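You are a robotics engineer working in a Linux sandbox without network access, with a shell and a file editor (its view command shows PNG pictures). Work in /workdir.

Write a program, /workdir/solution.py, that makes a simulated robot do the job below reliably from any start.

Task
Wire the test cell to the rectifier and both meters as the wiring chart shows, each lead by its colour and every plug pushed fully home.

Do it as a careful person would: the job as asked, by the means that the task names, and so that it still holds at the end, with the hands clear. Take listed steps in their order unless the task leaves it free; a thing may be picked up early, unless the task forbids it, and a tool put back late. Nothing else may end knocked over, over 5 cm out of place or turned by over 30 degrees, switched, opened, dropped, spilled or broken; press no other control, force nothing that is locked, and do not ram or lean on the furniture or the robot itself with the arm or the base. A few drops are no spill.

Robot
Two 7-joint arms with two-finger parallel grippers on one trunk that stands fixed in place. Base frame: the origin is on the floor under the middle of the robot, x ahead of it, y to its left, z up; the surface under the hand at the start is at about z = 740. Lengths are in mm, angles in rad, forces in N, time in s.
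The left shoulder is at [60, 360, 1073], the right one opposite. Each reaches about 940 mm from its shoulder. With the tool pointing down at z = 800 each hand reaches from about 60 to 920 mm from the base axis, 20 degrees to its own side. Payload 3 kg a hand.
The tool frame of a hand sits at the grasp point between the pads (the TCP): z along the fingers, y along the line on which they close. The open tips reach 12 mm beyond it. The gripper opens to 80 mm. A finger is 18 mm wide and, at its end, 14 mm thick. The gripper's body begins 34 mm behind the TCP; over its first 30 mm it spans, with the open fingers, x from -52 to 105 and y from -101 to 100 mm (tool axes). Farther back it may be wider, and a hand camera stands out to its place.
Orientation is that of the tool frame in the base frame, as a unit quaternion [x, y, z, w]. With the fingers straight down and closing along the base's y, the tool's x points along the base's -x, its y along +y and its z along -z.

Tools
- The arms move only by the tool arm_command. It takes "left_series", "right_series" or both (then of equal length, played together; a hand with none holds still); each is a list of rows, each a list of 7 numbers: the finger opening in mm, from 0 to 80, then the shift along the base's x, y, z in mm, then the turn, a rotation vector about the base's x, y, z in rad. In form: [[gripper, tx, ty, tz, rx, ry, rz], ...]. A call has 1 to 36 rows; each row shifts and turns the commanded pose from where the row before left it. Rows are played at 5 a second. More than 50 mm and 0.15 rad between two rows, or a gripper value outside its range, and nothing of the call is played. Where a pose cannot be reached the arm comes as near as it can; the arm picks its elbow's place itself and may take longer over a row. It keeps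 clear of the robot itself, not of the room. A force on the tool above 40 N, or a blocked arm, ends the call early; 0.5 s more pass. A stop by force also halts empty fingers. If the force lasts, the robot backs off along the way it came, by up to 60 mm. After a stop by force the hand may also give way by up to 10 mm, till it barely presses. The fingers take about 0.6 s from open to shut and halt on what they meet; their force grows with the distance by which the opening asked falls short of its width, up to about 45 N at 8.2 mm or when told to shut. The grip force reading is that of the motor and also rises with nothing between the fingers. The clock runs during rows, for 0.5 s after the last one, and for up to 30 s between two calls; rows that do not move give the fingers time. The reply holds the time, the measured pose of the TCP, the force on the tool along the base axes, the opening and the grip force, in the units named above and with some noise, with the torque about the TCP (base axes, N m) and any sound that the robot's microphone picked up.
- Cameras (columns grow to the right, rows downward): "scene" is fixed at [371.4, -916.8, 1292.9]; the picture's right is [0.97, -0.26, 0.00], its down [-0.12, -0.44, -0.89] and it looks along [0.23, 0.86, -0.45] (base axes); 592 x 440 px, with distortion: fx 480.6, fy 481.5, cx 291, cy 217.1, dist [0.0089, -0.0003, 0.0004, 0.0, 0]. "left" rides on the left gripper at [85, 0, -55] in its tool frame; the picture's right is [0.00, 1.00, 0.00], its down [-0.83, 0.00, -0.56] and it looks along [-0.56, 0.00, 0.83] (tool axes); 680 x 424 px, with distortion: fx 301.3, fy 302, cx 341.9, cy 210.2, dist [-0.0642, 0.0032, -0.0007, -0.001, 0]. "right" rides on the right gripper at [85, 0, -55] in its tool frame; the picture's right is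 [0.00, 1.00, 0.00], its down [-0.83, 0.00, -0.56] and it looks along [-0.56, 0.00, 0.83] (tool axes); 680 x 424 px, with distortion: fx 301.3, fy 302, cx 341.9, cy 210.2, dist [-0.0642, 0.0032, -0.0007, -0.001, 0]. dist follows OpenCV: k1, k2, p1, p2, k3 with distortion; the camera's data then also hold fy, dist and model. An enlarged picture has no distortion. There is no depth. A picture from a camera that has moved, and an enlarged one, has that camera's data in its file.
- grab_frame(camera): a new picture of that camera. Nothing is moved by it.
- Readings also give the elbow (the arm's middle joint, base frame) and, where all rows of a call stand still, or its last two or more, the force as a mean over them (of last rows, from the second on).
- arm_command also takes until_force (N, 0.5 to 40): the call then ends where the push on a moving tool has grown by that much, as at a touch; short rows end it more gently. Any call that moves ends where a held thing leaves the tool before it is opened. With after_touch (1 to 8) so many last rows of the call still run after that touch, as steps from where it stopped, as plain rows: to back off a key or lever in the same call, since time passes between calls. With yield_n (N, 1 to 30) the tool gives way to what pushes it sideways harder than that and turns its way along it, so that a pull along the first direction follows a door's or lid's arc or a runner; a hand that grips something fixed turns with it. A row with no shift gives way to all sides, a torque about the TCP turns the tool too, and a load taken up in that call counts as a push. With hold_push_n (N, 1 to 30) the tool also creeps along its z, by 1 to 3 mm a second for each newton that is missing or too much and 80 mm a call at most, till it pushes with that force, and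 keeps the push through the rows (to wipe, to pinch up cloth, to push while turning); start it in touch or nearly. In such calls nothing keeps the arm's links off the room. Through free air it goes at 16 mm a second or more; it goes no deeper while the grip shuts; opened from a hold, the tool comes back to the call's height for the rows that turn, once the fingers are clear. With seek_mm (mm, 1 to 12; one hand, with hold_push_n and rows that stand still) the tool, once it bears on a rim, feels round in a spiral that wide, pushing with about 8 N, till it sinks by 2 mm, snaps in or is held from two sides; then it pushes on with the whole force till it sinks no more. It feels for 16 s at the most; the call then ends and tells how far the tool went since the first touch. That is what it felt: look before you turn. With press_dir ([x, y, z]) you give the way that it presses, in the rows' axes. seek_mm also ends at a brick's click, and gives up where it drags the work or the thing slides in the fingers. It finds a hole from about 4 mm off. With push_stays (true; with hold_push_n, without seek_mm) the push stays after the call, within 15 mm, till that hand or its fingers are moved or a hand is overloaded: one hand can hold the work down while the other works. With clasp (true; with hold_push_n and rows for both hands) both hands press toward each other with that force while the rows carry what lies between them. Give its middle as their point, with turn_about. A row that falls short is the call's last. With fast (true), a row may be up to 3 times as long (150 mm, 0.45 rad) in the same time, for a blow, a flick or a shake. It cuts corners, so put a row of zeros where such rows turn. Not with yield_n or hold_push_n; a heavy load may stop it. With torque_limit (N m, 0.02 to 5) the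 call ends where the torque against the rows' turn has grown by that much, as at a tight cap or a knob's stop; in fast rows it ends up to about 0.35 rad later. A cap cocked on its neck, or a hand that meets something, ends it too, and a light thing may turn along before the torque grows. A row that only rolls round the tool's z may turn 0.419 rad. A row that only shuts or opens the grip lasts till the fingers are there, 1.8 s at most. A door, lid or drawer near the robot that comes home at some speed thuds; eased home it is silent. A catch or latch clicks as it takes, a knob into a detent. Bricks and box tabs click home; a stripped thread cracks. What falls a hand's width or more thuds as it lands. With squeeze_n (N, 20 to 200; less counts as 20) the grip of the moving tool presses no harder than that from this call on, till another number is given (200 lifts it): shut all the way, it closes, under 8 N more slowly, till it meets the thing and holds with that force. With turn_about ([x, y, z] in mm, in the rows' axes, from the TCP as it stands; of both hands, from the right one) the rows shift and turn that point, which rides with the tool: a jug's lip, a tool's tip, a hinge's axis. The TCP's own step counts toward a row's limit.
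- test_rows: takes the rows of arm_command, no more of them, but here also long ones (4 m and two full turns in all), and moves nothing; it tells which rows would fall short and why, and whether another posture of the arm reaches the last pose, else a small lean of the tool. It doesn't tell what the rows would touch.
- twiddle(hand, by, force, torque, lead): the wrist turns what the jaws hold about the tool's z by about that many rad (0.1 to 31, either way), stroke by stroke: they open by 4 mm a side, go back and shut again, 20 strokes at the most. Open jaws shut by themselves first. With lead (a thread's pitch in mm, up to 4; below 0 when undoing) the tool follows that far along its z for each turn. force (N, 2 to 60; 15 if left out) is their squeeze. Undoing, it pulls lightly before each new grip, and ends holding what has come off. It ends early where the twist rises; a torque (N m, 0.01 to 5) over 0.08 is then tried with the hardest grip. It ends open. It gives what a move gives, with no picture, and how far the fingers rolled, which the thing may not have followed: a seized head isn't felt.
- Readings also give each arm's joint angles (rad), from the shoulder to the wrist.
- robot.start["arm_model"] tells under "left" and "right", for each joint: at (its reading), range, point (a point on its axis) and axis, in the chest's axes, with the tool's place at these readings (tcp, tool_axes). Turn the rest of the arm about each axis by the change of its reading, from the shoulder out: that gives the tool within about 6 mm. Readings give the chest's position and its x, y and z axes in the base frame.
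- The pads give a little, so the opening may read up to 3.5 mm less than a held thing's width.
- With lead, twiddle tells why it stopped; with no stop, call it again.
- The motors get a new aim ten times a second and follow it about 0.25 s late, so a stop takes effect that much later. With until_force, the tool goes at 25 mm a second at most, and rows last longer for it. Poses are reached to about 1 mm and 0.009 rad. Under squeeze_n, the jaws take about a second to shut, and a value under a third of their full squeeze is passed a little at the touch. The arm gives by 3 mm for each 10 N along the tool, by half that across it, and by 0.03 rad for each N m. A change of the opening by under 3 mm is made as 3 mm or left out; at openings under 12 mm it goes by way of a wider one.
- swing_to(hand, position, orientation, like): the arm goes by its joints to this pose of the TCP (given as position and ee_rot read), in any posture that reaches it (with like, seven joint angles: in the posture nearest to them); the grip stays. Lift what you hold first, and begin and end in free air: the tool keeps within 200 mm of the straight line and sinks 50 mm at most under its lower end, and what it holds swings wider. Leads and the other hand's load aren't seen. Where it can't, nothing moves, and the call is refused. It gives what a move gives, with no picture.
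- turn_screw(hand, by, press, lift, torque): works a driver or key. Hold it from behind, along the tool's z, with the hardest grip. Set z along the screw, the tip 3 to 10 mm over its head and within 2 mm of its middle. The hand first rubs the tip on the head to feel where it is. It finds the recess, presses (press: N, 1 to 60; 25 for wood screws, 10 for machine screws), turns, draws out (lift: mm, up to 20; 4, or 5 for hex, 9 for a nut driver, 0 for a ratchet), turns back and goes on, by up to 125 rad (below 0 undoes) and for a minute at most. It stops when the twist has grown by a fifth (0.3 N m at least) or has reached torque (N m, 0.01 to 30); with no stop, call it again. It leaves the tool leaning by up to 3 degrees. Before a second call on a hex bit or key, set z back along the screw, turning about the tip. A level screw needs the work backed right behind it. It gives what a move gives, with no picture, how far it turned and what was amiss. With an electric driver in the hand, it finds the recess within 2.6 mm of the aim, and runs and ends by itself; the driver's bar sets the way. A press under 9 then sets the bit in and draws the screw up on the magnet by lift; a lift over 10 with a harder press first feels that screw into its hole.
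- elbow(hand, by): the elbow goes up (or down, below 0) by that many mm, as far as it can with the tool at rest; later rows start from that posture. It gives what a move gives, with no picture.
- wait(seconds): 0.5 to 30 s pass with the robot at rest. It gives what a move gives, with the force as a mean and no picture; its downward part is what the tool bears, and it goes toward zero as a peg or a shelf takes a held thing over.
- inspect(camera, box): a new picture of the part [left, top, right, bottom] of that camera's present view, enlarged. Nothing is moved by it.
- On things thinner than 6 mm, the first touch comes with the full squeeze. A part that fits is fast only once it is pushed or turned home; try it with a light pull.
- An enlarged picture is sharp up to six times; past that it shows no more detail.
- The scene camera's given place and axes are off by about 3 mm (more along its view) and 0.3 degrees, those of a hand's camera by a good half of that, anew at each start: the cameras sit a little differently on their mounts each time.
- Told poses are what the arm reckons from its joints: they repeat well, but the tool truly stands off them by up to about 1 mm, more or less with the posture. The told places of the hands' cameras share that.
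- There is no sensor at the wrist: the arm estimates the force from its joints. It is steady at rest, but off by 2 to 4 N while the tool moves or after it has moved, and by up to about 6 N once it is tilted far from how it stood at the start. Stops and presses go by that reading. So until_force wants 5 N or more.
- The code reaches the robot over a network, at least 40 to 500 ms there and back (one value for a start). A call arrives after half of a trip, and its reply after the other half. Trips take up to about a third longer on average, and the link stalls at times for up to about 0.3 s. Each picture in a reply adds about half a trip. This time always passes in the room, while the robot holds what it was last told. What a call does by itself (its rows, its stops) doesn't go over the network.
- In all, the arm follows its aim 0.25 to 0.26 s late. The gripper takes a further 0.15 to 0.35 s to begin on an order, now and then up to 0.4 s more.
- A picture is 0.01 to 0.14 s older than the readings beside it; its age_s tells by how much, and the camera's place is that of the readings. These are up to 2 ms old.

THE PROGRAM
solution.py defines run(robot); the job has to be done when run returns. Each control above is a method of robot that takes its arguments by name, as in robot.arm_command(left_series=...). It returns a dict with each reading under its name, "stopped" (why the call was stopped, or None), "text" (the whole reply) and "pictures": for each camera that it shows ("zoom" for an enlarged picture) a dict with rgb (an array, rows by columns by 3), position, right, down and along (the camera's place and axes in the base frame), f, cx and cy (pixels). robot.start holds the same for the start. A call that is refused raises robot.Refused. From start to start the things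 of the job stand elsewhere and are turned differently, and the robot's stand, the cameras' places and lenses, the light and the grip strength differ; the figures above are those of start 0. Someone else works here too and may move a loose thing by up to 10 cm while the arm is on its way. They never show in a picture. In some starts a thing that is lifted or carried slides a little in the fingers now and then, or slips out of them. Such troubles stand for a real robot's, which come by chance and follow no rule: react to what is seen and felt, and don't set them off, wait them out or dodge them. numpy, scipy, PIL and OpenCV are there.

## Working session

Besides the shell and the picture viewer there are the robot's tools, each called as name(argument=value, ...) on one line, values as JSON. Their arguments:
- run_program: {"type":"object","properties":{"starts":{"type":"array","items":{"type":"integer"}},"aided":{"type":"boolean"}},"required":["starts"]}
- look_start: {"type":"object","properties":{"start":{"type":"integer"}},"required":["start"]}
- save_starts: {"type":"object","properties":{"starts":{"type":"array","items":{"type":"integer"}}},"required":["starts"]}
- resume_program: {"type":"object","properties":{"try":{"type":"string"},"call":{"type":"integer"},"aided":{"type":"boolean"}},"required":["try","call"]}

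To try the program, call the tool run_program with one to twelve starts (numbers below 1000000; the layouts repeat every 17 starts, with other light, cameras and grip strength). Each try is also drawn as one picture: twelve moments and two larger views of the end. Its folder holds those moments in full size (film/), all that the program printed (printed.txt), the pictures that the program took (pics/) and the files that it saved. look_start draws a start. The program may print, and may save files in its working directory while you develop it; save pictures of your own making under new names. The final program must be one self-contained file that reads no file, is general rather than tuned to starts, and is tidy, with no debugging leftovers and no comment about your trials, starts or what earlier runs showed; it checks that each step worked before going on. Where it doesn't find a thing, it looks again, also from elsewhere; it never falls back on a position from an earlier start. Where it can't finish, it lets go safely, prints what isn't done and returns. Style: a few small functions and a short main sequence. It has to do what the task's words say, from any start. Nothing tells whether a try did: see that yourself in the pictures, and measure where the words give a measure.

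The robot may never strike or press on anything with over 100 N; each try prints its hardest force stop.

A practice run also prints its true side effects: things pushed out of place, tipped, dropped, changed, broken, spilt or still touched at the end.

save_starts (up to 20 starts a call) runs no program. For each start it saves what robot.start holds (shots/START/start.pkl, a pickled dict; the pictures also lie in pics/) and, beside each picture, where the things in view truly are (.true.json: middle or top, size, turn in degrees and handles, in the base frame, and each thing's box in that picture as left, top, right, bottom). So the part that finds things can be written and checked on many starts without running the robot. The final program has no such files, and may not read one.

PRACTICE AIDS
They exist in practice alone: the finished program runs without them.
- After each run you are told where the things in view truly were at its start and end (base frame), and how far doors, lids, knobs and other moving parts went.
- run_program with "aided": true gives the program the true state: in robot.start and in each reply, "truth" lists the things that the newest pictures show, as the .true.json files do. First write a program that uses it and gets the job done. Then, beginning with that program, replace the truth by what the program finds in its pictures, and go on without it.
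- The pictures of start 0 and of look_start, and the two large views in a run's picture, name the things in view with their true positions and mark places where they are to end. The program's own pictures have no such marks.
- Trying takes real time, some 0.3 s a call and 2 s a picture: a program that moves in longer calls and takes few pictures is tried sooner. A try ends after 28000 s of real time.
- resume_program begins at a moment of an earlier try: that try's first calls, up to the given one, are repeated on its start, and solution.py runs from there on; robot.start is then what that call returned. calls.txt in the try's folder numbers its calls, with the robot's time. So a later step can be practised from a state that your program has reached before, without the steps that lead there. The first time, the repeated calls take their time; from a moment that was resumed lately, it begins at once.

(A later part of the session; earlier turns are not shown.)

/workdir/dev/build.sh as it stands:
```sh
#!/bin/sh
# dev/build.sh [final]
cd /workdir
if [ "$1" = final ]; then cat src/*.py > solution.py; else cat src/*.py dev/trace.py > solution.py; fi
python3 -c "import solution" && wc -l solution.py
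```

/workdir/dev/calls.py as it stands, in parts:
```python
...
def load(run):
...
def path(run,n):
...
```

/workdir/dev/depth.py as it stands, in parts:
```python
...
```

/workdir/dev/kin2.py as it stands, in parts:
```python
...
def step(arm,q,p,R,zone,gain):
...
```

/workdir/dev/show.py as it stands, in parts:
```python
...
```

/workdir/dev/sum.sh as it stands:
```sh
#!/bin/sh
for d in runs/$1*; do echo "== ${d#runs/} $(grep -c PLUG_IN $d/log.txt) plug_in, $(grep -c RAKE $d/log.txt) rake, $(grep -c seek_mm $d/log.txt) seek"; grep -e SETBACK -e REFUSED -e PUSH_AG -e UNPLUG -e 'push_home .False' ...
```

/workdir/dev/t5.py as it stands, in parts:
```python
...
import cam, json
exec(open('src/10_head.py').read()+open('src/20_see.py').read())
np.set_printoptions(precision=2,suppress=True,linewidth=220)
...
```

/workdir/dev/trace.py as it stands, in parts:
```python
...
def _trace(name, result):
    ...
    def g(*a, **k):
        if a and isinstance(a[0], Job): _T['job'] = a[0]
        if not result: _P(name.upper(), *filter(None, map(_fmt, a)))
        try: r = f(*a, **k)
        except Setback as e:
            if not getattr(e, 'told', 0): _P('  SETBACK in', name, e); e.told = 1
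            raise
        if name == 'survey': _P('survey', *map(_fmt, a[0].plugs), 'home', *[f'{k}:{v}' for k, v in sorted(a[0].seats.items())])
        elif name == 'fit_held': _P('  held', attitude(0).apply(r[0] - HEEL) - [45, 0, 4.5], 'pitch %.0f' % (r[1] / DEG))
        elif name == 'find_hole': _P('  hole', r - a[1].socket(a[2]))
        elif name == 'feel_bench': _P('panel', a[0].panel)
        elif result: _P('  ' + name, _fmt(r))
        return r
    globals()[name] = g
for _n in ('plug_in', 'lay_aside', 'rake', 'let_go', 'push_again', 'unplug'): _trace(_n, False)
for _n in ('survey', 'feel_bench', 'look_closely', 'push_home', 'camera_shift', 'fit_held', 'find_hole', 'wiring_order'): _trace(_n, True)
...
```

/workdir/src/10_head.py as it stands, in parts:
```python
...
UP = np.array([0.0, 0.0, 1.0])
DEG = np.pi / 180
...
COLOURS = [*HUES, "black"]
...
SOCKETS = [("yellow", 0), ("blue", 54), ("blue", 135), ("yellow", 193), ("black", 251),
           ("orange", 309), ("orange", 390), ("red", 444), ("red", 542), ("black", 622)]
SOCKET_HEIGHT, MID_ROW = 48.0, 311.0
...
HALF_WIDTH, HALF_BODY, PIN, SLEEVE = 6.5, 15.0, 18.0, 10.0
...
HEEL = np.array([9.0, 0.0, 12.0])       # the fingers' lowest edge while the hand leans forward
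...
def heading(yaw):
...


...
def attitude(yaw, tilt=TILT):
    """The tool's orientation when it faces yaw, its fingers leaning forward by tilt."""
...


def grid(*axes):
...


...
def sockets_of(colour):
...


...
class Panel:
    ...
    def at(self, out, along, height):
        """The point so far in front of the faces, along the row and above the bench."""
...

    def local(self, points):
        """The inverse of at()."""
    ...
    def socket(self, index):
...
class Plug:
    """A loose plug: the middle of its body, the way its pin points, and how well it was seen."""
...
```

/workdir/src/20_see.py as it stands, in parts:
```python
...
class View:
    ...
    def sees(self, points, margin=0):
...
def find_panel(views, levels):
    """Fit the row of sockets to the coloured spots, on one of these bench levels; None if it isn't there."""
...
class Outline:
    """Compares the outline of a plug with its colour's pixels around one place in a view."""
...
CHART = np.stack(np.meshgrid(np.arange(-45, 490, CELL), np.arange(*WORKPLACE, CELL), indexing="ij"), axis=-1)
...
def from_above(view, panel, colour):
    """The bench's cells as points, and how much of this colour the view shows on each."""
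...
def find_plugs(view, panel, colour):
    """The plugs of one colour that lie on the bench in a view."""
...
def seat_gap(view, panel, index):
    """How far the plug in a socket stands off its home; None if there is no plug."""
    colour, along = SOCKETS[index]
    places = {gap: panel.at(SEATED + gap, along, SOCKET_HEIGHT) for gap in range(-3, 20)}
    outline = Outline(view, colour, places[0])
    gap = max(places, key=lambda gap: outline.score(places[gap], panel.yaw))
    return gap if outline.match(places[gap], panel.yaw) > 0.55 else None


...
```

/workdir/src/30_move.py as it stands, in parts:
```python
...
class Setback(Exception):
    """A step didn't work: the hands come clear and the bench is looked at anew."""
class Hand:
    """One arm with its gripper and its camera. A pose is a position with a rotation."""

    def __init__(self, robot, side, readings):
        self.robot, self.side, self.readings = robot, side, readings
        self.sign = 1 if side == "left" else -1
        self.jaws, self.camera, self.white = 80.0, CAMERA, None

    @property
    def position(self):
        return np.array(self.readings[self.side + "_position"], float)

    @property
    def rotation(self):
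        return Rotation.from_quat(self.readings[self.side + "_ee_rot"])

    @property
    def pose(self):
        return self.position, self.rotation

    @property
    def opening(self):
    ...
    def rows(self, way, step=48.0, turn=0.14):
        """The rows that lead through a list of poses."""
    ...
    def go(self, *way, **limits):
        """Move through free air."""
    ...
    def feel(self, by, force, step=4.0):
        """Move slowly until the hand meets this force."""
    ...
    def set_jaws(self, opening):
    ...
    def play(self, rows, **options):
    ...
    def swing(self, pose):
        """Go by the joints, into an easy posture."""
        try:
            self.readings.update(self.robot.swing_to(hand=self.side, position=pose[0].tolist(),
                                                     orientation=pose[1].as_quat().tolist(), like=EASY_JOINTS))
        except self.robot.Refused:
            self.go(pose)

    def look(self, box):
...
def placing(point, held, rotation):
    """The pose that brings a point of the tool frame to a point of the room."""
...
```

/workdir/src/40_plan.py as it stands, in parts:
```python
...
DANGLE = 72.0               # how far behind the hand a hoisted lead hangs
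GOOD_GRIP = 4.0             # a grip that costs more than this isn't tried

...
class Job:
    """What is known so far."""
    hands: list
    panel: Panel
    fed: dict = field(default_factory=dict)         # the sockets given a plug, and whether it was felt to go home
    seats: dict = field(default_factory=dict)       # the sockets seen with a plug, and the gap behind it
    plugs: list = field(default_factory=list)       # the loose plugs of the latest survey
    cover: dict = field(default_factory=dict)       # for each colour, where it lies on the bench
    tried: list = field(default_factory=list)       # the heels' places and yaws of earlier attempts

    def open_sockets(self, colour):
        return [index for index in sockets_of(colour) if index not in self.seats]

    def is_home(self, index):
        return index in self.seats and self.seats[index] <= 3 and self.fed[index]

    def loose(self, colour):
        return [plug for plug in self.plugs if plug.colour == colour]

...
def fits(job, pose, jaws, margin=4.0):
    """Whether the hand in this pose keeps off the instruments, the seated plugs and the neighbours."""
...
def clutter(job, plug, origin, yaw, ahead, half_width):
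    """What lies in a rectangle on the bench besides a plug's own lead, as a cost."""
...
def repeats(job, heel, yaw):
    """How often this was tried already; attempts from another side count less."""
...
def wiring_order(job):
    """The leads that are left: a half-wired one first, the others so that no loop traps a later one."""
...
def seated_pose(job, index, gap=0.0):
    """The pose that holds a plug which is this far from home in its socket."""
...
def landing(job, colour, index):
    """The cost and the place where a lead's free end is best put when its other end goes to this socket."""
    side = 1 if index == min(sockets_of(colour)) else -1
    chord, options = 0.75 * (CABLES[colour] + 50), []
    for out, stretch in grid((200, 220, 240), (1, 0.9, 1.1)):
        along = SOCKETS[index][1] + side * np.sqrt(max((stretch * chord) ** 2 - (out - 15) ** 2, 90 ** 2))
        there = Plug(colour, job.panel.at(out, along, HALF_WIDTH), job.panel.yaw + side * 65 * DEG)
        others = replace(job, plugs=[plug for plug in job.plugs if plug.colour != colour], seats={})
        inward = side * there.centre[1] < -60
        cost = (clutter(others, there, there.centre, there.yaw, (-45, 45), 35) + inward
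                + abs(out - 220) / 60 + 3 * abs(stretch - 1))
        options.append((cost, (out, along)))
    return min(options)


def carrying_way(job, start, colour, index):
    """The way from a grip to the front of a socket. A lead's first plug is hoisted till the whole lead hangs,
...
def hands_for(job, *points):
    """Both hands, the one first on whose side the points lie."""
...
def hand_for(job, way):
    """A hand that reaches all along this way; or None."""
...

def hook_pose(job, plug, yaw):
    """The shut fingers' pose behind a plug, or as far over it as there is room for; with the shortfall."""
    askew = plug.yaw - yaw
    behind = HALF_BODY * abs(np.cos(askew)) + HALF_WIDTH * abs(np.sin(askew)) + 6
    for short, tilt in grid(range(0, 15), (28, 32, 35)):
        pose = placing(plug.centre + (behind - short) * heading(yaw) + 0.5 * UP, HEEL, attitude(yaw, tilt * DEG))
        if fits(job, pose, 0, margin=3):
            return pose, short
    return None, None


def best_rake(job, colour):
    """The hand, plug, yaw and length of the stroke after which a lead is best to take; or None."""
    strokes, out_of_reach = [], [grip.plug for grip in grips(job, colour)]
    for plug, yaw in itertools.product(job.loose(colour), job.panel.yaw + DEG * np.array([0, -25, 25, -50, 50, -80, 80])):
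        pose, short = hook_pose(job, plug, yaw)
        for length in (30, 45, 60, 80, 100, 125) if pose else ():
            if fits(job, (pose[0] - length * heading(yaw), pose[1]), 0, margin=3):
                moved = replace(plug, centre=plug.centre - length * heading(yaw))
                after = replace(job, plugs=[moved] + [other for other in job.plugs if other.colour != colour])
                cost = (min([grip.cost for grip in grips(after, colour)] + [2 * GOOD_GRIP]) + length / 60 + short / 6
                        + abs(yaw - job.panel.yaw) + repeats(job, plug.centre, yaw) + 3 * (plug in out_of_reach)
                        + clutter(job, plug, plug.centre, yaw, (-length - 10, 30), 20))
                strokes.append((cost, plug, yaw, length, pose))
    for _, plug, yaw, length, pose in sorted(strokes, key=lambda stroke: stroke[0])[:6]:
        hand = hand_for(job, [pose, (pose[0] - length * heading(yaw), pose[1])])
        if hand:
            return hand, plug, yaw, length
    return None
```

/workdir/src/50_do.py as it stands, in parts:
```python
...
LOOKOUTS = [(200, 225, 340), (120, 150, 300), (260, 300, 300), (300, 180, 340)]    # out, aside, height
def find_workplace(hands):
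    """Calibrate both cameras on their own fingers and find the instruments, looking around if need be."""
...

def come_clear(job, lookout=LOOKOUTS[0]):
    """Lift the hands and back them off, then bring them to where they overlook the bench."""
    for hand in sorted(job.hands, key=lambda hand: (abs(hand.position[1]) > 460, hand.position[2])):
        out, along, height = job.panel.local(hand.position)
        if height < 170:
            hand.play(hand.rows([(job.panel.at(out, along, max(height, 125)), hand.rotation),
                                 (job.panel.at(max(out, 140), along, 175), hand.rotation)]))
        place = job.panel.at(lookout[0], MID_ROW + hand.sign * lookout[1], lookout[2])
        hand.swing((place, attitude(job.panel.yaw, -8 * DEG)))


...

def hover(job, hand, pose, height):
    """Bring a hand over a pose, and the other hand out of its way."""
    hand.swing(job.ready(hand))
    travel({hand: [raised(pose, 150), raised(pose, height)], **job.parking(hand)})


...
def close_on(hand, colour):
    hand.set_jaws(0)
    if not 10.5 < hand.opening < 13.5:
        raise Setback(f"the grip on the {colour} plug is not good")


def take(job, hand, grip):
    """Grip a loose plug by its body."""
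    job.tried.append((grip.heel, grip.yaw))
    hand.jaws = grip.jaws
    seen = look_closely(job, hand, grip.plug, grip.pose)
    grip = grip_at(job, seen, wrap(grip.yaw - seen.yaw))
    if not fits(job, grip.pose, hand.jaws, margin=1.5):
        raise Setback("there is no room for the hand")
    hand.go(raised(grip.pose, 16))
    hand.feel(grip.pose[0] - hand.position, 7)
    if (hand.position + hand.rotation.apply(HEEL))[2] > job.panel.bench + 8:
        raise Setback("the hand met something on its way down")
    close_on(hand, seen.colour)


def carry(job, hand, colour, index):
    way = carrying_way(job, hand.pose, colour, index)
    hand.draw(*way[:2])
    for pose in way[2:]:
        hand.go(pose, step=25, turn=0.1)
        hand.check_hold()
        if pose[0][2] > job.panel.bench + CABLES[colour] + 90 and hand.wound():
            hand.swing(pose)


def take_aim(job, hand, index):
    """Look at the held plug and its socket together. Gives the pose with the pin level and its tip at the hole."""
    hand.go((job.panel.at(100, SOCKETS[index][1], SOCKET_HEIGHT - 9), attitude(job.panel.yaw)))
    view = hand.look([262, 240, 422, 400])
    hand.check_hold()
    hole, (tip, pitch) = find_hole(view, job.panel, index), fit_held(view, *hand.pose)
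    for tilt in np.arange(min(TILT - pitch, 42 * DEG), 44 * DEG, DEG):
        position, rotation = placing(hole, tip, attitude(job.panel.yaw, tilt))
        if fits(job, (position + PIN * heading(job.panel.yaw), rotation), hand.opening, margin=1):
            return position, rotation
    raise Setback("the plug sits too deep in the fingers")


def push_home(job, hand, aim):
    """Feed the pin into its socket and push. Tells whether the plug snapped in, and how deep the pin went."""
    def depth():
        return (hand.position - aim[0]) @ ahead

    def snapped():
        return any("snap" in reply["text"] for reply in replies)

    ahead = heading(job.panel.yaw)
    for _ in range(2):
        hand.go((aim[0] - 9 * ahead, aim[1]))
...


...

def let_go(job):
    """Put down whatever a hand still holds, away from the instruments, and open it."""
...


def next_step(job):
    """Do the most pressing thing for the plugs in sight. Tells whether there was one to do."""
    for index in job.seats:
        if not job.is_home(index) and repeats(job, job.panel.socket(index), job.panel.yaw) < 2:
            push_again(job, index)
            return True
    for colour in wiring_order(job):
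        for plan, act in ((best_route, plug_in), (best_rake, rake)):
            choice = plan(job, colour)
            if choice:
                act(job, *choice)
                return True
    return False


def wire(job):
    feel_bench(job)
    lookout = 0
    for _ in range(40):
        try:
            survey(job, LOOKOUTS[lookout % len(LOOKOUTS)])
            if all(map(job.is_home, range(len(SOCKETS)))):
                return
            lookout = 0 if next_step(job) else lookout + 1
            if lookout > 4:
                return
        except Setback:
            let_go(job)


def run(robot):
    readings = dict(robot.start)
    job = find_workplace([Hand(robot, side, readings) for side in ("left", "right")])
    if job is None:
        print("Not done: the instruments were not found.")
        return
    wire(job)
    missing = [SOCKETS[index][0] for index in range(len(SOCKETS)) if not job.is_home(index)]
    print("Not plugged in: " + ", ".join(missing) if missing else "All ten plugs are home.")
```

```bash
cd /workdir && cp -r src old/src_010 && python3 - <<'E'
import re
def sub(path, old, new):
    s=open(path).read(); assert s.count(old)==1,(path,old,s.count(old)); open(path,'w').write(s.replace(old,new))
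M,P,D,S='src/30_move.py','src/40_plan.py','src/50_do.py','src/20_see.py'
sub(S,'''    outline = Outline(view, colour, places[0])
''','''    if not view.sees(panel.socket(index)):
        return None
    outline = Outline(view, colour, places[0])
''')
sub(S,'''None if there is no plug."""''','''None if no plug is seen there."""''')
sub(M,'''        except self.robot.Refused:
            self.go(pose)''','''        except self.robot.Refused:
            self.play(self.rows([pose]))''')
sub(P,'''    tried: list = field(default_factory=list)       # the heels' places and yaws of earlier attempts
''','''    tried: list = field(default_factory=list)       # the places and yaws of earlier attempts
    unplugged: list = field(default_factory=list)   # the sockets whose plug was drawn out again
''')
sub(P,"for out, stretch in grid((200, 220, 240), (1, 0.9, 1.1)):","for out, stretch in grid((200, 220, 240, 260), (1, 0.9, 1.1)):")
sub(P,"there.yaw, (-45, 45), 35) + inward","there.yaw, (-70, 45), 35) + inward")
sub(P,'''def hook_pose(job, plug, yaw):''','''def best_rehoist(job, colour):
    """The hand, and the sockets from which and to which a half-wired lead can be hoisted anew; or None."""
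    seated = [index for index in sockets_of(colour) if index in job.seats]
    if len(seated) != 1 or sum(map(job.unplugged.count, sockets_of(colour))) >= 3:
        return None
    undone = replace(job, seats={index: gap for index, gap in job.seats.items() if index not in seated})
    for index in sorted(sockets_of(colour), key=lambda index: landing(undone, colour, index)[0]
                        + 3 * (job.unplugged + seated).count(index)):
        way = carrying_way(undone, seated_pose(job, seated[0], PULL), colour, index)
        hand = hand_for(job, [seated_pose(job, seated[0]), *way, seated_pose(job, index)])
        if hand:
            return hand, seated[0], index
    return None


def hook_pose(job, plug, yaw):''')
sub(P,'''GOOD_GRIP = 4.0 ''','''PULL = PIN + 14             # how far a plug is drawn to come out of its socket
GOOD_GRIP = 4.0 ''')
sub(P,'''            if fits(job, (pose[0] - length * heading(yaw), pose[1]), 0, margin=3):
                moved = replace(plug, centre=plug.centre - length * heading(yaw))
''','''            moved = replace(plug, centre=plug.centre - length * heading(yaw))
            if (fits(job, (pose[0] - length * heading(yaw), pose[1]), 0, margin=3)
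                    and job.panel.local(moved.centre)[0] < max(300, job.panel.local(plug.centre)[0] + 15)):
''')
s=open(D).read()
a=s.index('def come_clear'); b=s.index('def hover')
s=s[:a]+'''def overlook(job, lookout):
    """Lift the hands and back them off, bring them to a lookout and take a picture with each."""
    for hand in sorted(job.hands, key=lambda hand: (abs(hand.position[1]) > 460, hand.position[2])):
        out, along, height = job.panel.local(hand.position)
        if height < 170:
            hand.play(hand.rows([(job.panel.at(out, along, max(height, 125)), hand.rotation),
                                 (job.panel.at(max(out, 140), along, 175), hand.rotation)]))
        place = job.panel.at(lookout[0], MID_ROW + hand.sign * lookout[1], lookout[2])
        hand.swing((place, attitude(job.panel.yaw, -8 * DEG)))
        hand.white = None
    return [hand.look([100, 0, 580, 299]) for hand in job.hands]


def note(job, views):
    """Add what both hands see: the plugs in their sockets, the loose plugs and the cables."""
    for index in sorted(job.fed.keys() - job.seats.keys()):
        gap = seat_gap(views[SOCKETS[index][1] < MID_ROW], job.panel, index)
        if gap is not None:
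            job.seats[index] = gap
    for colour in COLOURS:
        left, right = (from_above(view, job.panel, colour)[1] for view in views)
        job.cover[colour] = np.maximum(job.cover.get(colour, 0), np.where(CHART[..., 1] > MID_ROW, left, right))
        count = len(job.open_sockets(colour))
        seen = [plug for view in views for plug in find_plugs(view, job.panel, colour)] if count else []
        for plug in sorted(seen, key=lambda plug: -plug.match):
            if len(job.loose(colour)) < count and all(norm(plug.centre - other.centre) > 15 for other in job.loose(colour)):
                job.plugs.append(plug)


def survey(job, wanted=1):
    """Look at the bench anew, from one lookout after another until so many of each lead's loose plugs are found."""
    job.seats, job.plugs, job.cover = {}, [], {}
    for lookout in LOOKOUTS:
        views = overlook(job, lookout)
        note(job, views)
        if all(len(job.loose(colour)) >= min(wanted, len(job.open_sockets(colour))) for colour in COLOURS):
            break
    return views


def feel_bench(job):
    """Touch a bare spot of the bench for its level, and fit the row of sockets to that."""
    views = survey(job, wanted=0)
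    spots = [job.panel.at(out, along, 0) for out, along in grid((260, 200, 320, 380), range(0, 700, 100))]
    spot = min(spots, key=lambda spot: repeats(job, spot, job.panel.yaw)
               + clutter(job, Plug("", spot, 0), spot, job.panel.yaw, (-25, 25), 30))
    job.tried.append((spot, job.panel.yaw))
    hand, pose = hands_for(job, spot)[0], placing(spot, HEEL, attitude(job.panel.yaw, 15 * DEG))
    hand.jaws = 0
    hover(job, hand, pose, 20)
    touched = hand.feel(-36 * UP, 6, step=2)["stopped"]
    panel = touched and find_panel(views, [hand.heel[2]])
    if not panel:
        raise Setback("the bench's level wasn't felt")
    job.panel = panel


'''+s[b:]
a=s.index('def push_home'); b=s.index('def let_go')
s=s[:a]+'''def press(job, hand, home, snapped=False):
    """Push a plug towards home, ever harder, until it has snapped and yields no more. Tells whether it snapped."""
    ahead = heading(job.panel.yaw)
    for force in (24, 30, 34, 34):
        start = hand.position
        reply = hand.feel((max((home - start) @ ahead, 0) + 16) * ahead, force, step=2 if force < 30 else 1.5)
        if not reply["stopped"]:
            return False
        if snapped and (hand.position - start) @ ahead < 0.8:
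            break
        snapped |= "snap" in reply["text"]
    return snapped


def push_home(job, hand, aim):
    """Feed the pin into its socket and push. Tells whether the plug snapped in, and how deep the pin went."""
    def depth():
        return (hand.position - aim[0]) @ ahead

    ahead = heading(job.panel.yaw)
    for _ in range(2):
        hand.go((aim[0] - 9 * ahead, aim[1]))
    snapped = "snap" in hand.feel((9 + PIN + 6) * ahead, 12, step=3)["text"]
    if depth() < 11 and not snapped:
        snapped = "snap" in hand.play([[0] * 7] * 2, hold_push_n=20, press_dir=ahead.tolist(), seek_mm=5)["text"]
    return depth() > 6 and press(job, hand, aim[0] + PIN * ahead, snapped), depth()


def release(job, hand):
    hand.set_jaws(30)
    hand.play(hand.rows([(hand.position + 45 * UP - 20 * heading(job.panel.yaw), hand.rotation)]))


def insert(job, hand, index):
    """Carry the held plug to a socket and plug it in."""
    carry(job, hand, index)
    for _ in range(3):
        job.fed[index] = False
        job.fed[index], depth = push_home(job, hand, take_aim(job, hand, index))
        if job.fed[index] or depth > PIN - 1:
            release(job, hand)
            return
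        hand.go((hand.position - (depth + 15) * heading(job.panel.yaw), hand.rotation), step=8)
    raise Setback(f"the {SOCKETS[index][0]} plug doesn't go in")


def plug_in(job, hand, grip, index):
    take(job, hand, grip)
    insert(job, hand, index)


def take_seated(job, hand, index):
    """Grip a plug that sits in its socket."""
    hand.jaws = 30
    hover(job, hand, seated_pose(job, index, job.seats[index]), 24)
    hand.feel(-24 * UP, 7)
    close_on(hand, SOCKETS[index][0])


def push_again(job, index):
    job.tried.append((job.panel.socket(index), job.panel.yaw))
    hand = hands_for(job, job.panel.socket(index))[0]
    take_seated(job, hand, index)
    press(job, hand, seated_pose(job, index)[0])
    job.fed[index] = hand.opening > 10.5
    release(job, hand)


def rehoist(job, hand, source, index):
    """Unplug a half-wired lead and plug it in anew, so that its free end lands elsewhere."""
    job.unplugged.append(source)
    take_seated(job, hand, source)
    job.fed[source] = False
    if hand.feel(-PULL * heading(job.panel.yaw), 36, step=2)["stopped"]:
        release(job, hand)
        raise Setback("the plug doesn't come out")
    del job.seats[source]
    insert(job, hand, index)


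'''+s[b:]
a=s.index('def next_step')
s=s[:a]+'''def next_step(job):
    """Do the most pressing thing for the plugs in sight. Tells whether there was one to do."""
    for index in job.seats:
        if not job.is_home(index) and repeats(job, job.panel.socket(index), job.panel.yaw) < 3:
            push_again(job, index)
            return True
    for colour in wiring_order(job):
        for plan, act in ((best_route, plug_in), (best_rehoist, rehoist), (best_rake, rake)):
            choice = plan(job, colour)
            if choice:
                act(job, *choice)
                return True
    return False


def attempt(job, step):
    """What a step gives; after a setback the hands let go, and it gives the setback."""
    try:
        return step(job)
    except (Setback, job.hands[0].robot.Refused) as setback:
        print(f"Trying anew: {setback}.")
        let_go(job)
        return setback


def wire(job):
    for _ in range(3):
        if not attempt(job, feel_bench):
            break
    survey(job)
    idle = 0
    for _ in range(45):
        if idle > 2 or not job.unfinished():
            return
        idle = 0 if attempt(job, next_step) else idle + 1
        survey(job, wanted=2 if idle else 1)


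def run(robot):
    readings = dict(robot.start)
    job = find_workplace([Hand(robot, side, readings) for side in ("left", "right")])
    if job is None:
        print("Not done: the instruments were not found.")
        return
    wire(job)
    missing = [SOCKETS[index][0] for index in job.unfinished()]
    print("Not done: these plugs are not home: " + ", ".join(missing) if missing else "All ten plugs are home.")
'''
open(D,'w').write(s)
sub(P,'''    def loose(self, colour):''','''    def unfinished(self):
        return [index for index in range(len(SOCKETS)) if not self.is_home(index)]

    def loose(self, colour):''')
sub(M,'''    @property
    def opening(self):''','''    @property
    def heel(self):
        return self.position + self.rotation.apply(HEEL)

    @property
    def opening(self):''')
sub(D,"if (hand.position + hand.rotation.apply(HEEL))[2] > job.panel.bench + 8:","if hand.heel[2] > job.panel.bench + 8:")
sub(D,"if not 10.5 < hand.opening < 13.5:","if not 10.5 < hand.opening < 18.5:")
sub(D,'''def carry(job, hand, colour, index):
''','''def carry(job, hand, index):
    colour = SOCKETS[index][0]
''')
sub(D,"(position + PIN * heading(job.panel.yaw), rotation)","(position + (PIN + 3) * heading(job.panel.yaw), rotation)")
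sub('dev/trace.py',"'push_again', 'unplug')","'push_again', 'rehoist')")
sub('dev/trace.py',"'home', *[f'{k}:{v}'","'home', *[f'{k}:{v}'")
sub('dev/sum.sh',"-e UNPLUG","-e REHOIST")
E
sh dev/build.sh; grep -n "survey\|note_bench\|come_clear" dev/*.py | head -20
```

```text
1092 solution.py
dev/depth.py:7:        if c['name']=='inspect' and 'truth' in c['reply'] and 'survey' in c['who']:
dev/exp2.py:13:    def survey():
dev/exp2.py:21:    plugs=survey()
dev/exp2.py:32:            h.look([170,160,510,372]); h.shift(70*UP); h.look([170,60,510,272]); survey()
dev/exp_base.py:45:def survey(H,panel):
dev/exp_base.py:48:    views=[h.look([100,0,580,299],'survey') for h in H]
dev/seat.py:11:        if c['name']=='inspect' and 'survey' in c['who'] and c['meta']['home'] and len(c['meta']['home'])%3==1:
dev/surv.py:1:# survey detection against truth, on aided runs
dev/surv.py:9:        if c['name']=='inspect' and 'survey' in c['who'] and 'truth' in c['reply']:
dev/trace.py:34:        if name == 'survey': _P('survey', *map(_fmt, a[0].plugs), 'home', *[f'{k}:{v}' for k, v in sorted(a[0].seats.items())])
dev/trace.py:42:for _n in ('survey', 'feel_bench', 'look_closely', 'push_home', 'camera_shift', 'fit_held', 'find_hole', 'wiring_order'): _trace(_n, True)
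```

```bash
cd /workdir && wc -l src/*.py && cat >> dev/trace.py <<'E'
_FORCE = ('blue', 'yellow', 'red')
_route = best_route
def best_route(job, colour):
    if colour in _FORCE and len(job.open_sockets(colour)) == 1 and not any(i in job.unplugged for i in sockets_of(colour)): return None
    return _route(job, colour)
E
sh dev/build.sh
```

```text
  116 src/10_head.py
  233 src/20_see.py
  122 src/30_move.py
  250 src/40_plan.py
  294 src/50_do.py
 1015 total
1097 solution.py
```

run_program(starts=[14,5,3], aided=true)

```text
start 14: the program ran to its end; ended at 768 s after 369 calls; force stops 0; side effects: none; picture: runs/011_start14/film.png
truly, at the start (base frame, mm): black lead middle [537.0, -12.0, 743.0]; black plug middle [513.0, 264.0, 746.0], turned 98.0 degrees; black plug middle [560.0, -288.0, 746.0], turned 106.0 degrees; yellow lead middle [604.0, 23.0, 743.0]; yellow plug middle [597.0, 230.0, 746.0], turned 92.0 degrees; yellow plug middle [612.0, -184.0, 746.0], turned 159.0 degrees; orange lead middle [699.0, 69.0, 743.0]; orange plug middle [690.0, 246.0, 746.0], turned 24.0 degrees; orange plug middle [707.0, -108.0, 746.0], turned 161.0 degrees; blue lead middle [674.0, -146.0, 743.0]; blue plug middle [664.0, 20.0, 746.0], turned 174.0 degrees; blue plug middle [684.0, -313.0, 746.0], turned 152.0 degrees; red lead middle [743.0, 157.0, 743.0]; red plug middle [742.0, 324.0, 746.0], turned -79.0 degrees; red plug middle [745.0, -10.0, 746.0], turned -160.0 degrees; masking cap middle [586.0, 580.0, 768.0], turned -90.0 degrees
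truly, at the end (base frame, mm): black lead middle [673.0, 150.0, 760.0]; black plug middle [780.0, 335.0, 788.0], turned -30.0 degrees; black plug middle [780.0, -36.0, 788.0], turned 3.0 degrees; yellow lead middle [680.0, -189.0, 763.0]; yellow plug middle [780.0, -94.0, 788.0], turned -37.0 degrees; yellow plug middle [780.0, -287.0, 788.0], turned 140.0 degrees; orange lead middle [687.0, 61.0, 764.0]; orange plug middle [780.0, 103.0, 788.0], turned 81.0 degrees; orange plug middle [780.0, 22.0, 788.0], turned -163.0 degrees; blue lead middle [691.0, -194.0, 766.0]; blue plug middle [780.0, -152.0, 788.0], turned 15.0 degrees; blue plug middle [780.0, -233.0, 788.0], turned -93.0 degrees; red lead middle [693.0, 205.0, 767.0]; red plug middle [780.0, 157.0, 788.0], turned 72.0 degrees; red plug middle [780.0, 255.0, 788.0], turned 79.0 degrees
All ten plugs are home.

start 5: the program ran to its end; ended at 786 s after 461 calls; force stops 0; side effects: none; picture: runs/011_start5/film.png
truly, at the start (base frame, mm): black lead middle [642.0, -56.0, 743.0]; black plug middle [604.0, 205.0, 746.0], turned 0.0 degrees; black plug middle [728.0, -307.0, 746.0], turned 28.0 degrees; yellow lead middle [592.0, -157.0, 743.0]; yellow plug middle [578.0, 49.0, 746.0], turned 160.0 degrees; yellow plug middle [609.0, -364.0, 746.0], turned 101.0 degrees; orange lead middle [687.0, 107.0, 743.0]; orange plug middle [647.0, 280.0, 746.0], turned 64.0 degrees; orange plug middle [724.0, -66.0, 746.0], turned 122.0 degrees; blue lead middle [649.0, -86.0, 744.0]; blue plug middle [680.0, 78.0, 746.0], turned 107.0 degrees; blue plug middle [641.0, -252.0, 746.0], turned -22.0 degrees; red lead middle [747.0, 233.0, 743.0]; red plug middle [739.0, 399.0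, 746.0], turned -77.0 degrees; red plug middle [755.0, 66.0, 746.0], turned -158.0 degrees
truly, at the end (base frame, mm): black lead middle [672.0, 146.0, 760.0]; black plug middle [780.0, -36.0, 788.0], turned -68.0 degrees; black plug middle [780.0, 335.0, 788.0], turned -111.0 degrees; yellow lead middle [680.0, -190.0, 763.0]; yellow plug middle [780.0, -287.0, 788.0], turned -30.0 degrees; yellow plug middle [780.0, -94.0, 788.0], turned 97.0 degrees; orange lead middle [688.0, 56.0, 763.0]; orange plug middle [780.0, 103.0, 788.0], turned -66.0 degrees; orange plug middle [780.0, 22.0, 788.0], turned 133.0 degrees; blue lead middle [691.0, -193.0, 766.0]; blue plug middle [780.0, -152.0, 788.0], turned -27.0 degrees; blue plug middle [780.0, -233.0, 788.0], turned 102.0 degrees; red lead middle [692.0, 205.0, 765.0]; red plug middle [780.0, 255.0, 788.0], turned -60.0 degrees; red plug middle [780.0, 157.0, 788.0], turned 167.0 degrees
All ten plugs are home.

start 3: the program ran to its end; ended at 766 s after 351 calls; force stops 1, the hardest at 40 N; side effects: none; picture: runs/011_start3/film.png
truly, at the start (base frame, mm): black lead middle [607.0, 175.0, 743.0]; black plug middle [635.0, 451.0, 746.0], turned 86.0 degrees; black plug middle [586.0, -101.0, 746.0], turned 94.0 degrees; yellow lead middle [561.0, -64.0, 743.0]; yellow plug middle [512.0, 137.0, 746.0], turned 118.0 degrees; yellow plug middle [615.0, -264.0, 746.0], turned 166.0 degrees; orange lead middle [529.0, 71.0, 745.0]; orange plug middle [590.0, 237.0, 746.0], turned 15.0 degrees; orange plug middle [486.0, -99.0, 746.0], turned 149.0 degrees; blue lead middle [664.0, -169.0, 743.0]; blue plug middle [660.0, -2.0, 746.0], turned 172.0 degrees; blue plug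 middle [668.0, -336.0, 746.0], turned 150.0 degrees; red lead middle [734.0, 183.0, 743.0]; red plug middle [716.0, 349.0, 746.0], turned -73.0 degrees; red plug middle [753.0, 17.0, 746.0], turned -154.0 degrees; masking cap middle [586.0, 580.0, 768.0], turned -90.0 degrees
truly, at the end (base frame, mm): black lead middle [673.0, 150.0, 759.0]; black plug middle [780.0, 335.0, 788.0], turned -44.0 degrees; black plug middle [780.0, -36.0, 788.0], turned -167.0 degrees; yellow lead middle [680.0, -191.0, 763.0]; yellow plug middle [780.0, -287.0, 788.0], turned 15.0 degrees; yellow plug middle [780.0, -94.0, 788.0], turned -47.0 degrees; orange lead middle [687.0, 62.0, 764.0]; orange plug middle [780.0, 103.0, 788.0], turned 25.0 degrees; orange plug middle [780.0, 22.0, 788.0], turned -141.0 degrees; blue lead middle [692.0, -194.0, 766.0]; blue plug middle [780.0, -233.0, 788.0], turned 79.0 degrees; blue plug middle [780.0, -152.0, 788.0], turned -153.0 degrees; red lead middle [692.0, 204.0, 766.0]; red plug middle [780.0, 255.0, 788.0], turned -53.0 degrees; red plug middle [779.0, 157.0, 788.0], turned 152.0 degrees
Trying anew: the plug sits too deep in the fingers.
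All ten plugs are home.
```

```bash
cd /workdir; sh dev/sum.sh 011 12; python3 dev/depth.py 011; grep -n -A14 'PLUG_IN.* 7$' runs/011_start3/log.txt | cut -c1-170 | head -50
```

```text
== 011_start14 10 plug_in, 1 rake, 4 seek
[ 42    76] REHOIST R 1 1
[163   328] REHOIST R 0 3
[251   512] REHOIST L 7 8
[275   566] REHOIST L 8 7
== 011_start3 11 plug_in, 0 rake, 3 seek
[ 42    79] REHOIST L 7 8
[ 82   189]      l [ 28.6 443.2  58.4] F [1.7, -2.3, -2.6] o 12.1 {'until_force': 24} stopped in row 4 (left hand): the force on t
[117   266] REHOIST R 2 1
[247   556]   SETBACK in plug_in the plug sits too deep in the fingers
[305   669] REHOIST R 3 0
== 011_start5 10 plug_in, 5 rake, 3 seek
[105   191] REHOIST L 7 8
[322   503]   REFUSED swing_to it found no way there; nothing moved
[340   535] REHOIST R 2 1
[413   686] REHOIST R 0 3
011_start14 {}
011_start3 {7: [(40, 0.0), (90, 1.0)]}
011_start5 {}
8:[ 17    21] PLUG_IN L red(75,631,96°,0.85) grip(42°,j58,h2.0,c2.4) 7
9-[ 20    30]   look_closely red(75,631,97°,0.93)
10-[ 22    33]      l [ 79.4 626.8  15.6] F [1.1, -1.4, -0.2] o 58.0 {'until_force': 7}
11-[ 23    35]      l [ 79.3 626.6  15.8] F [1.3, -1.7, 0.4] o 12.2 
12-[ 24    51]      l [130.4 626.9 380.5] F [0.1, -1.0, -1.6] o 12.2 {'until_force': 12}
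13-[ 29    59]   hole [ 0.  -0.5 -0.7]
14-[ 29    59]   held [ 8.   0.  -0.3] pitch 0
15-[ 32    65]      l [ 36.6 442.9  57.3] F [0.7, -1.7, 0.9] o 12.2 {'until_force': 12} stopped in row 10 (left hand): the force on the tool changed by as much as was ask
16-[ 33    67]      l [ 31.6 443.3  57.3] F [0.7, -2.1, -1.4] o 12.2 {'until_force': 24} heard: snap stopped in row 8 (left hand): the force on the tool changed by as muc
17-[ 34    70]      l [ 31.5 443.4  57.1] F [0.0, -0.6, -1.5] o 12.2 {'until_force': 30} stopped in row 8 (left hand): the force on the tool changed by as much as was ask
18-[ 34    70]   push_home [True 19.17]
19-[ 35    71]      l [ 31.3 443.3  58.2] F [0.7, -1.8, -1.4] o 30.2 
20-[ 41    79] survey red(253,586,99°,0.87) ora(202,521,69°,0.91) ora(302,194,-97°,0.91) yel(177,30,-74°,0.90) yel(278,421,102°,0.88) blu(123,-43,-89°,0.87) blu(129,280,9
21-[ 41    79]   wiring_order [red blue orange black yellow]
22-[ 42    79] REHOIST L 7 8
--
37:[ 67   142] PLUG_IN L red(205,338,-93°,0.90) grip(-78°,j32,h4.5,c1.1) 7
38-[ 70   151]   look_closely red(204,337,-93°,0.89)
39-[ 72   155]      l [205.3 346.9  19.3] F [-0.1, -2.0, 0.0] o 30.2 {'until_force': 7}
40-[ 73   156]      l [204.9 347.8  19.3] F [-1.3, -0.7, 0.9] o 12.3 
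41-[ 74   160]      l [205.2 347.7  86.4] F [0.7, -0.7, -2.2] o 12.2 {'until_force': 12}
42-[ 77   164]   hole [ 0.  -0.2 -1.2]
43-[ 77   164]   held [ 3.9 -0.3  1.6] pitch 4
44-[ 80   170]      l [ 36.2 443.9  56.1] F [4.3, -2.8, -1.7] o 12.2 {'until_force': 12} stopped in row 8 (left hand): the force on the tool changed by as much as was ask
45-[ 81   187]      l [ 30.4 443.4  58.5] F [-8.6, 0.3, 0.0] o 12.2 {'seek_mm': 5} the left tool went since the first touch: [4.8, -0.2, 2.1]
46-[ 82   189]      l [ 28.6 443.2  58.4] F [1.7, -2.3, -2.6] o 12.1 {'until_force': 24} stopped in row 4 (left hand): the force on the tool passed its limit at 40 N (the
47-[ 83   191]      l [ 27.9 443.   58.3] F [-1.6, -0.2, 0.3] o 12.1 {'until_force': 30} heard: snap stopped in row 7 (left hand): the force on the tool changed by as muc
48-[ 84   193]      l [ 27.6 443.2  58.2] F [-4.8, 3.0, 2.8] o 12.1 {'until_force': 34} stopped in row 8 (left hand): the force on the tool changed by as much as was aske
49-[ 84   193]   push_home [True 18.85]
50-[ 85   195]      l [ 27.6 443.2  58.2] F [0.0, -1.7, -0.4] o 30.2 
51-[ 91   202] survey ora(201,521,70°,0.91) ora(302,195,-97°,0.90) yel(177,31,-74°,0.90) yel(278,421,102°,0.89) blu(124,-41,-90°,0.86) blu(130,281,90°,0.84) bla(155,734,8
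```

```bash
cd /workdir && python3 - <<'E'
import sys; sys.path.insert(0,'/workdir/dev')
from calls import *
C=load('011_start3')
for c in C:
    if c['n'] in (40,90,350) and 'truth' in c['reply']:
        T=c['reply']['truth']; T=T['things'] if isinstance(T,dict) else T
        for t in T:
            if 'plug' in t['name'] and t['centre'][2]>780: print(c['n'],{k:v for k,v in t.items() if k not in('box',)})
E
python3 dev/show.py 011_start3 80 81 82 83 84 | cut -c1-330; grep -n -B12 'too deep' runs/011_start3/log.txt | cut -c1-170
```

```text
40 {'name': 'red plug', 'centre': [780.0, 157.0, 788.0], 'size': [13.0, 13.0, 58.0], 'yaw': 10.0, 'tilt': 90, 'foot_top_z': [781.0, 795.0]}
90 {'name': 'red plug', 'centre': [780.0, 255.0, 788.0], 'size': [13.0, 13.0, 58.0], 'yaw': -53.0, 'tilt': 90, 'foot_top_z': [781.0, 795.0]}
90 {'name': 'red plug', 'centre': [779.0, 157.0, 788.0], 'size': [13.0, 13.0, 58.0], 'yaw': 152.0, 'tilt': 91, 'foot_top_z': [781.0, 795.0]}
350 {'name': 'black plug', 'centre': [780.0, 335.0, 788.0], 'size': [13.0, 13.0, 58.0], 'yaw': -44.0, 'tilt': 90, 'foot_top_z': [781.0, 795.0]}
350 {'name': 'black plug', 'centre': [780.0, -36.0, 788.0], 'size': [13.0, 13.0, 58.0], 'yaw': -167.0, 'tilt': 90, 'foot_top_z': [781.0, 795.0]}
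350 {'name': 'yellow plug', 'centre': [780.0, -287.0, 788.0], 'size': [13.0, 13.0, 58.0], 'yaw': 15.0, 'tilt': 90, 'foot_top_z': [781.0, 795.0]}
350 {'name': 'yellow plug', 'centre': [780.0, -94.0, 788.0], 'size': [13.0, 13.0, 58.0], 'yaw': -47.0, 'tilt': 90, 'foot_top_z': [781.0, 795.0]}
350 {'name': 'orange plug', 'centre': [780.0, 103.0, 788.0], 'size': [13.0, 13.0, 58.0], 'yaw': 25.0, 'tilt': 91, 'foot_top_z': [781.0, 795.0]}
350 {'name': 'orange plug', 'centre': [780.0, 22.0, 788.0], 'size': [13.0, 13.0, 58.0], 'yaw': -141.0, 'tilt': 90, 'foot_top_z': [781.0, 795.0]}
350 {'name': 'blue plug', 'centre': [780.0, -233.0, 788.0], 'size': [13.0, 13.0, 58.0], 'yaw': 79.0, 'tilt': 90, 'foot_top_z': [781.0, 795.0]}
350 {'name': 'blue plug', 'centre': [780.0, -152.0, 788.0], 'size': [13.0, 13.0, 58.0], 'yaw': -153.0, 'tilt': 91, 'foot_top_z': [781.0, 795.0]}
350 {'name': 'red plug', 'centre': [780.0, 255.0, 788.0], 'size': [13.0, 13.0, 58.0], 'yaw': -53.0, 'tilt': 90, 'foot_top_z': [781.0, 795.0]}
350 {'name': 'red plug', 'centre': [779.0, 157.0, 788.0], 'size': [13.0, 13.0, 58.0], 'yaw': 152.0, 'tilt': 91, 'foot_top_z': [781.0, 795.0]}
80 arm_command ['feel', 'push_home', 'g'] left 11 [33.  0.  0.  0.  0.  0.] {'until_force': 12} [754.4, 157.0, 796.6] [ 0.81  0.93 -0.49  1.72  0.85  0.19 -0.24] [4.3, -2.8, -1.7] 12.2
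     stopped in row 8 (left hand): the force on the tool changed by as much as was asked; the commanded pose now lies on the row's line, as far along as the tool got
81 arm_command ['push_home', 'g', 'insert'] left 2 [0 0 0 0 0 0] {'seek_mm': 5} [760.2, 156.5, 799.0] [ 0.82  0.94 -0.53  1.69  0.78  0.29 -0.14] [-8.6, 0.3, 0.0] 12.2
     the left tool went since the first touch: [4.8, -0.2, 2.1]
82 arm_command ['feel', 'press', 'push_home'] left 9 [17.95  0.    0.    0.    0.    0.  ] {'until_force': 24} [762.0, 156.3, 798.9] [ 0.81  0.94 -0.53  1.68  0.78  0.28 -0.14] [1.7, -2.3, -2.6] 12.1
     stops so far: 1, the hardest at 40 N
     stopped in row 4 (left hand): the force on the tool passed its limit at 40 N (the readings are from after the stop); the commanded pose is now the measured one
83 arm_command ['feel', 'press', 'push_home'] left 11 [16.15  0.    0.    0.    0.    0.  ] {'until_force': 30} [762.7, 156.1, 798.8] [ 0.81  0.94 -0.52  1.68  0.78  0.27 -0.14] [-1.6, -0.2, 0.3] 12.1
     heard: snap
     stops so far: 1, the hardest at 40 N
     stopped in row 7 (left hand): the force on the tool changed by as much as was asked; the commanded pose now lies on the row's line, as far along as the tool got
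84 arm_command ['feel', 'press', 'push_home'] left 11 [16.  0.  0.  0.  0.  0.] {'until_force': 34} [763.0, 156.3, 798.7] [ 0.8   0.94 -0.51  1.68  0.78  0.26 -0.15] [-4.8, 3.0, 2.8] 12.1
     stops so far: 1, the hardest at 40 N
     stopped in row 8 (left hand): the force on the tool changed by as much as was asked; the commanded pose now lies on the row's line, as far along as the tool got
132-[229   528]      l [ 26.8 621.8  57.9] F [-3.5, 0.5, -0.4] o 12.1 {'until_force': 30} stopped in row 8 (left hand): the force on the tool changed by as much as was as
133-[229   528]   push_home [True 19.88]
134-[230   529]      l [ 25.8 621.4  57.9] F [-0.2, -1.3, -0.5] o 30.2 
135-[236   537] survey yel(176,30,-74°,0.91) yel(245,427,104°,0.89) bla(230,289,-77°,0.79) home 1:-2 2:-2 5:-3 6:0 7:1 8:1 9:1
136-[236   537]   wiring_order [black yellow]
137-[237   537] PLUG_IN R bla(230,289,-77°,0.79) grip(-62°,j32,h4.5,c1.0) 4
138-[240   544]   look_closely bla(228,286,-74°,0.82)
139-[242   547]      r [233.4 295.7  19.7] F [-0.5, 1.5, -0.8] o 32.8 {'until_force': 7}
140-[243   548]      r [233.3 295.7  19.4] F [0.0, 1.6, -0.8] o 16.8 
141-[244   552]      r [233.6 296.1  86.5] F [0.0, 0.6, -2.0] o 16.8 {'until_force': 12}
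142-[247   556]   hole [ 0.  -0.  -0.7]
143-[247   556]   held [-11.9   0.3  -9.7] pitch -16
144:[247   556]   SETBACK in plug_in the plug sits too deep in the fingers
```

```bash
cd /workdir && cat > dev/feed.py <<'E'
import sys,glob,os,re; sys.path.insert(0,'/workdir/dev')
from calls import *
alld=[]
for pre in sys.argv[1:]:
  for d in sorted(glob.glob('/workdir/runs/'+pre+'*')):
    run=os.path.basename(d); C=load(run); C=[c for c in C if c['name']=='arm_command']
    for i,c in enumerate(C):
        if c['kw'].get('until_force')==12 and 'push_home' in c['who']:
            side='left' if 'left_series' in c['kw'] else 'right'; p=lambda c:np.array(c['reply'][side+'_position'])
            a=p(C[i-1])+[9,0,0]; seq=[]; j=i
            while j<len(C) and 'push_home' in C[j]['who'] and (j==i or 'go' not in C[j]['who']):
                k=C[j]; q=p(k)-a; seq.append(f"{'S' if 'seek_mm' in k['kw'] else k['kw']['until_force']}{'!' if 'snap' in k['reply']['text'] else ''}({q[0]:.1f},{q[1]:.1f},{q[2]:.1f})"); j+=1
            alld.append((p(c)-a)[0])
            if any(s[0]=='S' for s in seq): print(run,c['n'],*seq)
print(np.histogram(alld,np.arange(-2,24,1))[0])
E
python3 dev/feed.py 009 010 011
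```

```text
009_start0 30 12(10.7,-0.4,0.2) S(11.9,0.1,1.3) 24!(21.3,-0.3,0.1)
009_start1 75 12(1.5,-0.9,-0.6) S!(18.8,0.0,0.5) 24(18.9,0.1,0.4)
009_start1 153 12(-9.0,0.0,0.1) S(2.1,-0.6,-0.8)
009_start15 31 12(5.3,0.2,-0.7) S(12.6,1.1,2.4) 24!(17.0,1.1,2.8)
009_start5 31 12(2.2,-0.4,-0.6) S(9.2,0.0,2.0) 24!(13.3,-0.4,2.0)
010_start16 102 12(0.7,-0.3,-0.2) S(15.0,-0.5,-0.9) 24!(19.2,-0.4,-0.9)
010_start3 45 12(9.6,-0.4,0.0) S(10.3,-1.7,1.9) 24(12.4,-1.1,1.8) 34!(15.9,-1.3,1.6)
011_start14 104 12(6.8,-0.2,0.1) S(10.7,0.8,2.1) 24!(16.9,0.2,2.0) 30(17.0,0.1,2.1)
011_start14 239 12(9.9,0.7,-1.1) S(11.7,1.3,1.3) 24(14.8,1.0,1.3) 30!(17.1,0.8,0.7) 34(17.2,0.8,0.4)
011_start14 313 12(11.2,-0.6,0.0) S!(17.8,-0.2,1.5) 24(18.0,-0.5,1.6)
011_start14 360 12(2.3,0.1,-0.1) S!(20.0,-1.5,1.4) 24(20.0,-1.4,1.1)
011_start3 80 12(10.0,0.1,-0.3) S(15.8,-0.4,2.1) 24(17.6,-0.6,2.0) 30!(18.3,-0.8,1.9) 34(18.6,-0.6,1.8)
011_start3 107 12(7.5,-0.7,0.0) S!(18.5,-1.3,2.6) 24(18.5,-1.2,2.6)
011_start3 131 12(9.6,-0.2,0.7) S!(19.3,-0.5,2.5) 24(19.4,-0.3,2.8)
011_start5 281 12(8.7,-0.8,0.1) S!(18.3,-1.2,2.4) 24(18.3,-1.2,2.4)
011_start5 330 12(9.5,-0.3,-0.1) S!(22.7,-0.5,4.8) 24(22.8,-0.4,4.9)
011_start5 427 12(7.9,-0.4,0.1) S(16.4,-0.8,4.3) 24!(20.6,-0.3,4.0) 30(20.9,-0.2,3.1)
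[ 0  0  1  1  2  0  0  1  1  2  1  4  6  7 10 25 32 29 23 22  7 13  8  2
  0]
```

```bash
cd /workdir && cat > solution.py <<'E'
import numpy as np
def run(robot):
    def show(tag,r):
        g=robot.grab_frame(camera='scene'); T=g['truth']; T=T['things'] if isinstance(T,dict) else T
        print(tag,r['left_position'],r['left_force'],r['left_opening'],[(t['centre'],t['tilt']) for t in T if t['name']=='red plug'],'snap' in r['text'])
    show('start',robot.start)
    show('open',robot.arm_command(left_series=[[20,0,0,0,0,0,0]]))
    show('shut',robot.arm_command(left_series=[[0,0,0,0,0,0,0]]))
    for f in (30,34): show(f,robot.arm_command(left_series=[[0,1.5,0,0,0,0,0]]*11,until_force=f))
    show('open',robot.arm_command(left_series=[[20,0,0,0,0,0,0]]))
E
```

```text
(no output)
```

resume_program(try="011_start3", call=84, aided=true)

```text
start 3: the program ran to its end; ended at 205 s after 11 calls; force stops 2, the hardest at 40 N; side effects: none; picture: runs/012_start3/film.png
truly, at the start (base frame, mm): black lead middle [607.0, 175.0, 743.0]; black plug middle [635.0, 451.0, 746.0], turned 86.0 degrees; black plug middle [586.0, -101.0, 746.0], turned 94.0 degrees; yellow lead middle [561.0, -64.0, 743.0]; yellow plug middle [512.0, 137.0, 746.0], turned 118.0 degrees; yellow plug middle [615.0, -264.0, 746.0], turned 166.0 degrees; orange lead middle [529.0, 71.0, 745.0]; orange plug middle [590.0, 237.0, 746.0], turned 15.0 degrees; orange plug middle [486.0, -99.0, 746.0], turned 149.0 degrees; blue lead middle [664.0, -169.0, 743.0]; blue plug middle [660.0, -2.0, 746.0], turned 172.0 degrees; blue plug middle [668.0, -336.0, 746.0], turned 150.0 degrees; red lead middle [734.0, 183.0, 743.0]; red plug middle [716.0, 349.0, 746.0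], turned -73.0 degrees; red plug middle [753.0, 17.0, 746.0], turned -154.0 degrees; masking cap middle [586.0, 580.0, 768.0], turned -90.0 degrees
truly, at the end (base frame, mm): black lead middle [607.0, 175.0, 743.0]; black plug middle [635.0, 451.0, 746.0], turned 85.0 degrees; black plug middle [586.0, -101.0, 746.0], turned 86.0 degrees; yellow lead middle [561.0, -64.0, 743.0]; yellow plug middle [512.0, 137.0, 746.0], turned 118.0 degrees; yellow plug middle [615.0, -264.0, 746.0], turned 169.0 degrees; orange lead middle [530.0, 71.0, 745.0]; orange plug middle [592.0, 237.0, 746.0], turned 15.0 degrees; orange plug middle [486.0, -99.0, 746.0], turned 144.0 degrees; blue lead middle [664.0, -169.0, 743.0]; blue plug middle [660.0, -2.0, 746.0], turned 172.0 degrees; blue plug middle [668.0, -336.0, 746.0], turned 150.0 degrees; red lead middle [692.0, 204.0, 766.0]; red plug middle [780.0, 255.0, 788.0], turned -53.0 degrees; red plug middle [780.0, 157.0, 788.0], turned 167.0 degrees; masking cap middle [674.0, 580.0, 768.0], turned -90.0 degrees
start [762.9, 156.3, 798.7] [-4.8, 3.0, 2.8] 12.1 [([780.0, 255.0, 788.0], 90), ([779.0, 156.0, 788.0], 91)] False
open [762.9, 156.3, 798.7] [-0.2, -0.2, -1.9] 20.2 [([780.0, 255.0, 788.0], 90), ([779.0, 156.0, 788.0], 91)] False
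shut [762.9, 156.3, 798.7] [0.0, -0.1, -2.0] 12.1 [([780.0, 255.0, 788.0], 90), ([779.0, 156.0, 788.0], 91)] False
30 [763.8, 156.6, 798.2] [-4.5, 0.5, 2.9] 12.1 [([780.0, 255.0, 788.0], 90), ([780.0, 157.0, 788.0], 91)] False
34 [764.3, 156.9, 798.2] [-3.1, -2.2, 0.8] 12.1 [([780.0, 255.0, 788.0], 90), ([780.0, 157.0, 788.0], 91)] False
open [764.4, 156.2, 797.3] [-1.3, -1.0, -1.1] 20.2 [([780.0, 255.0, 788.0], 90), ([780.0, 157.0, 788.0], 91)] False
```

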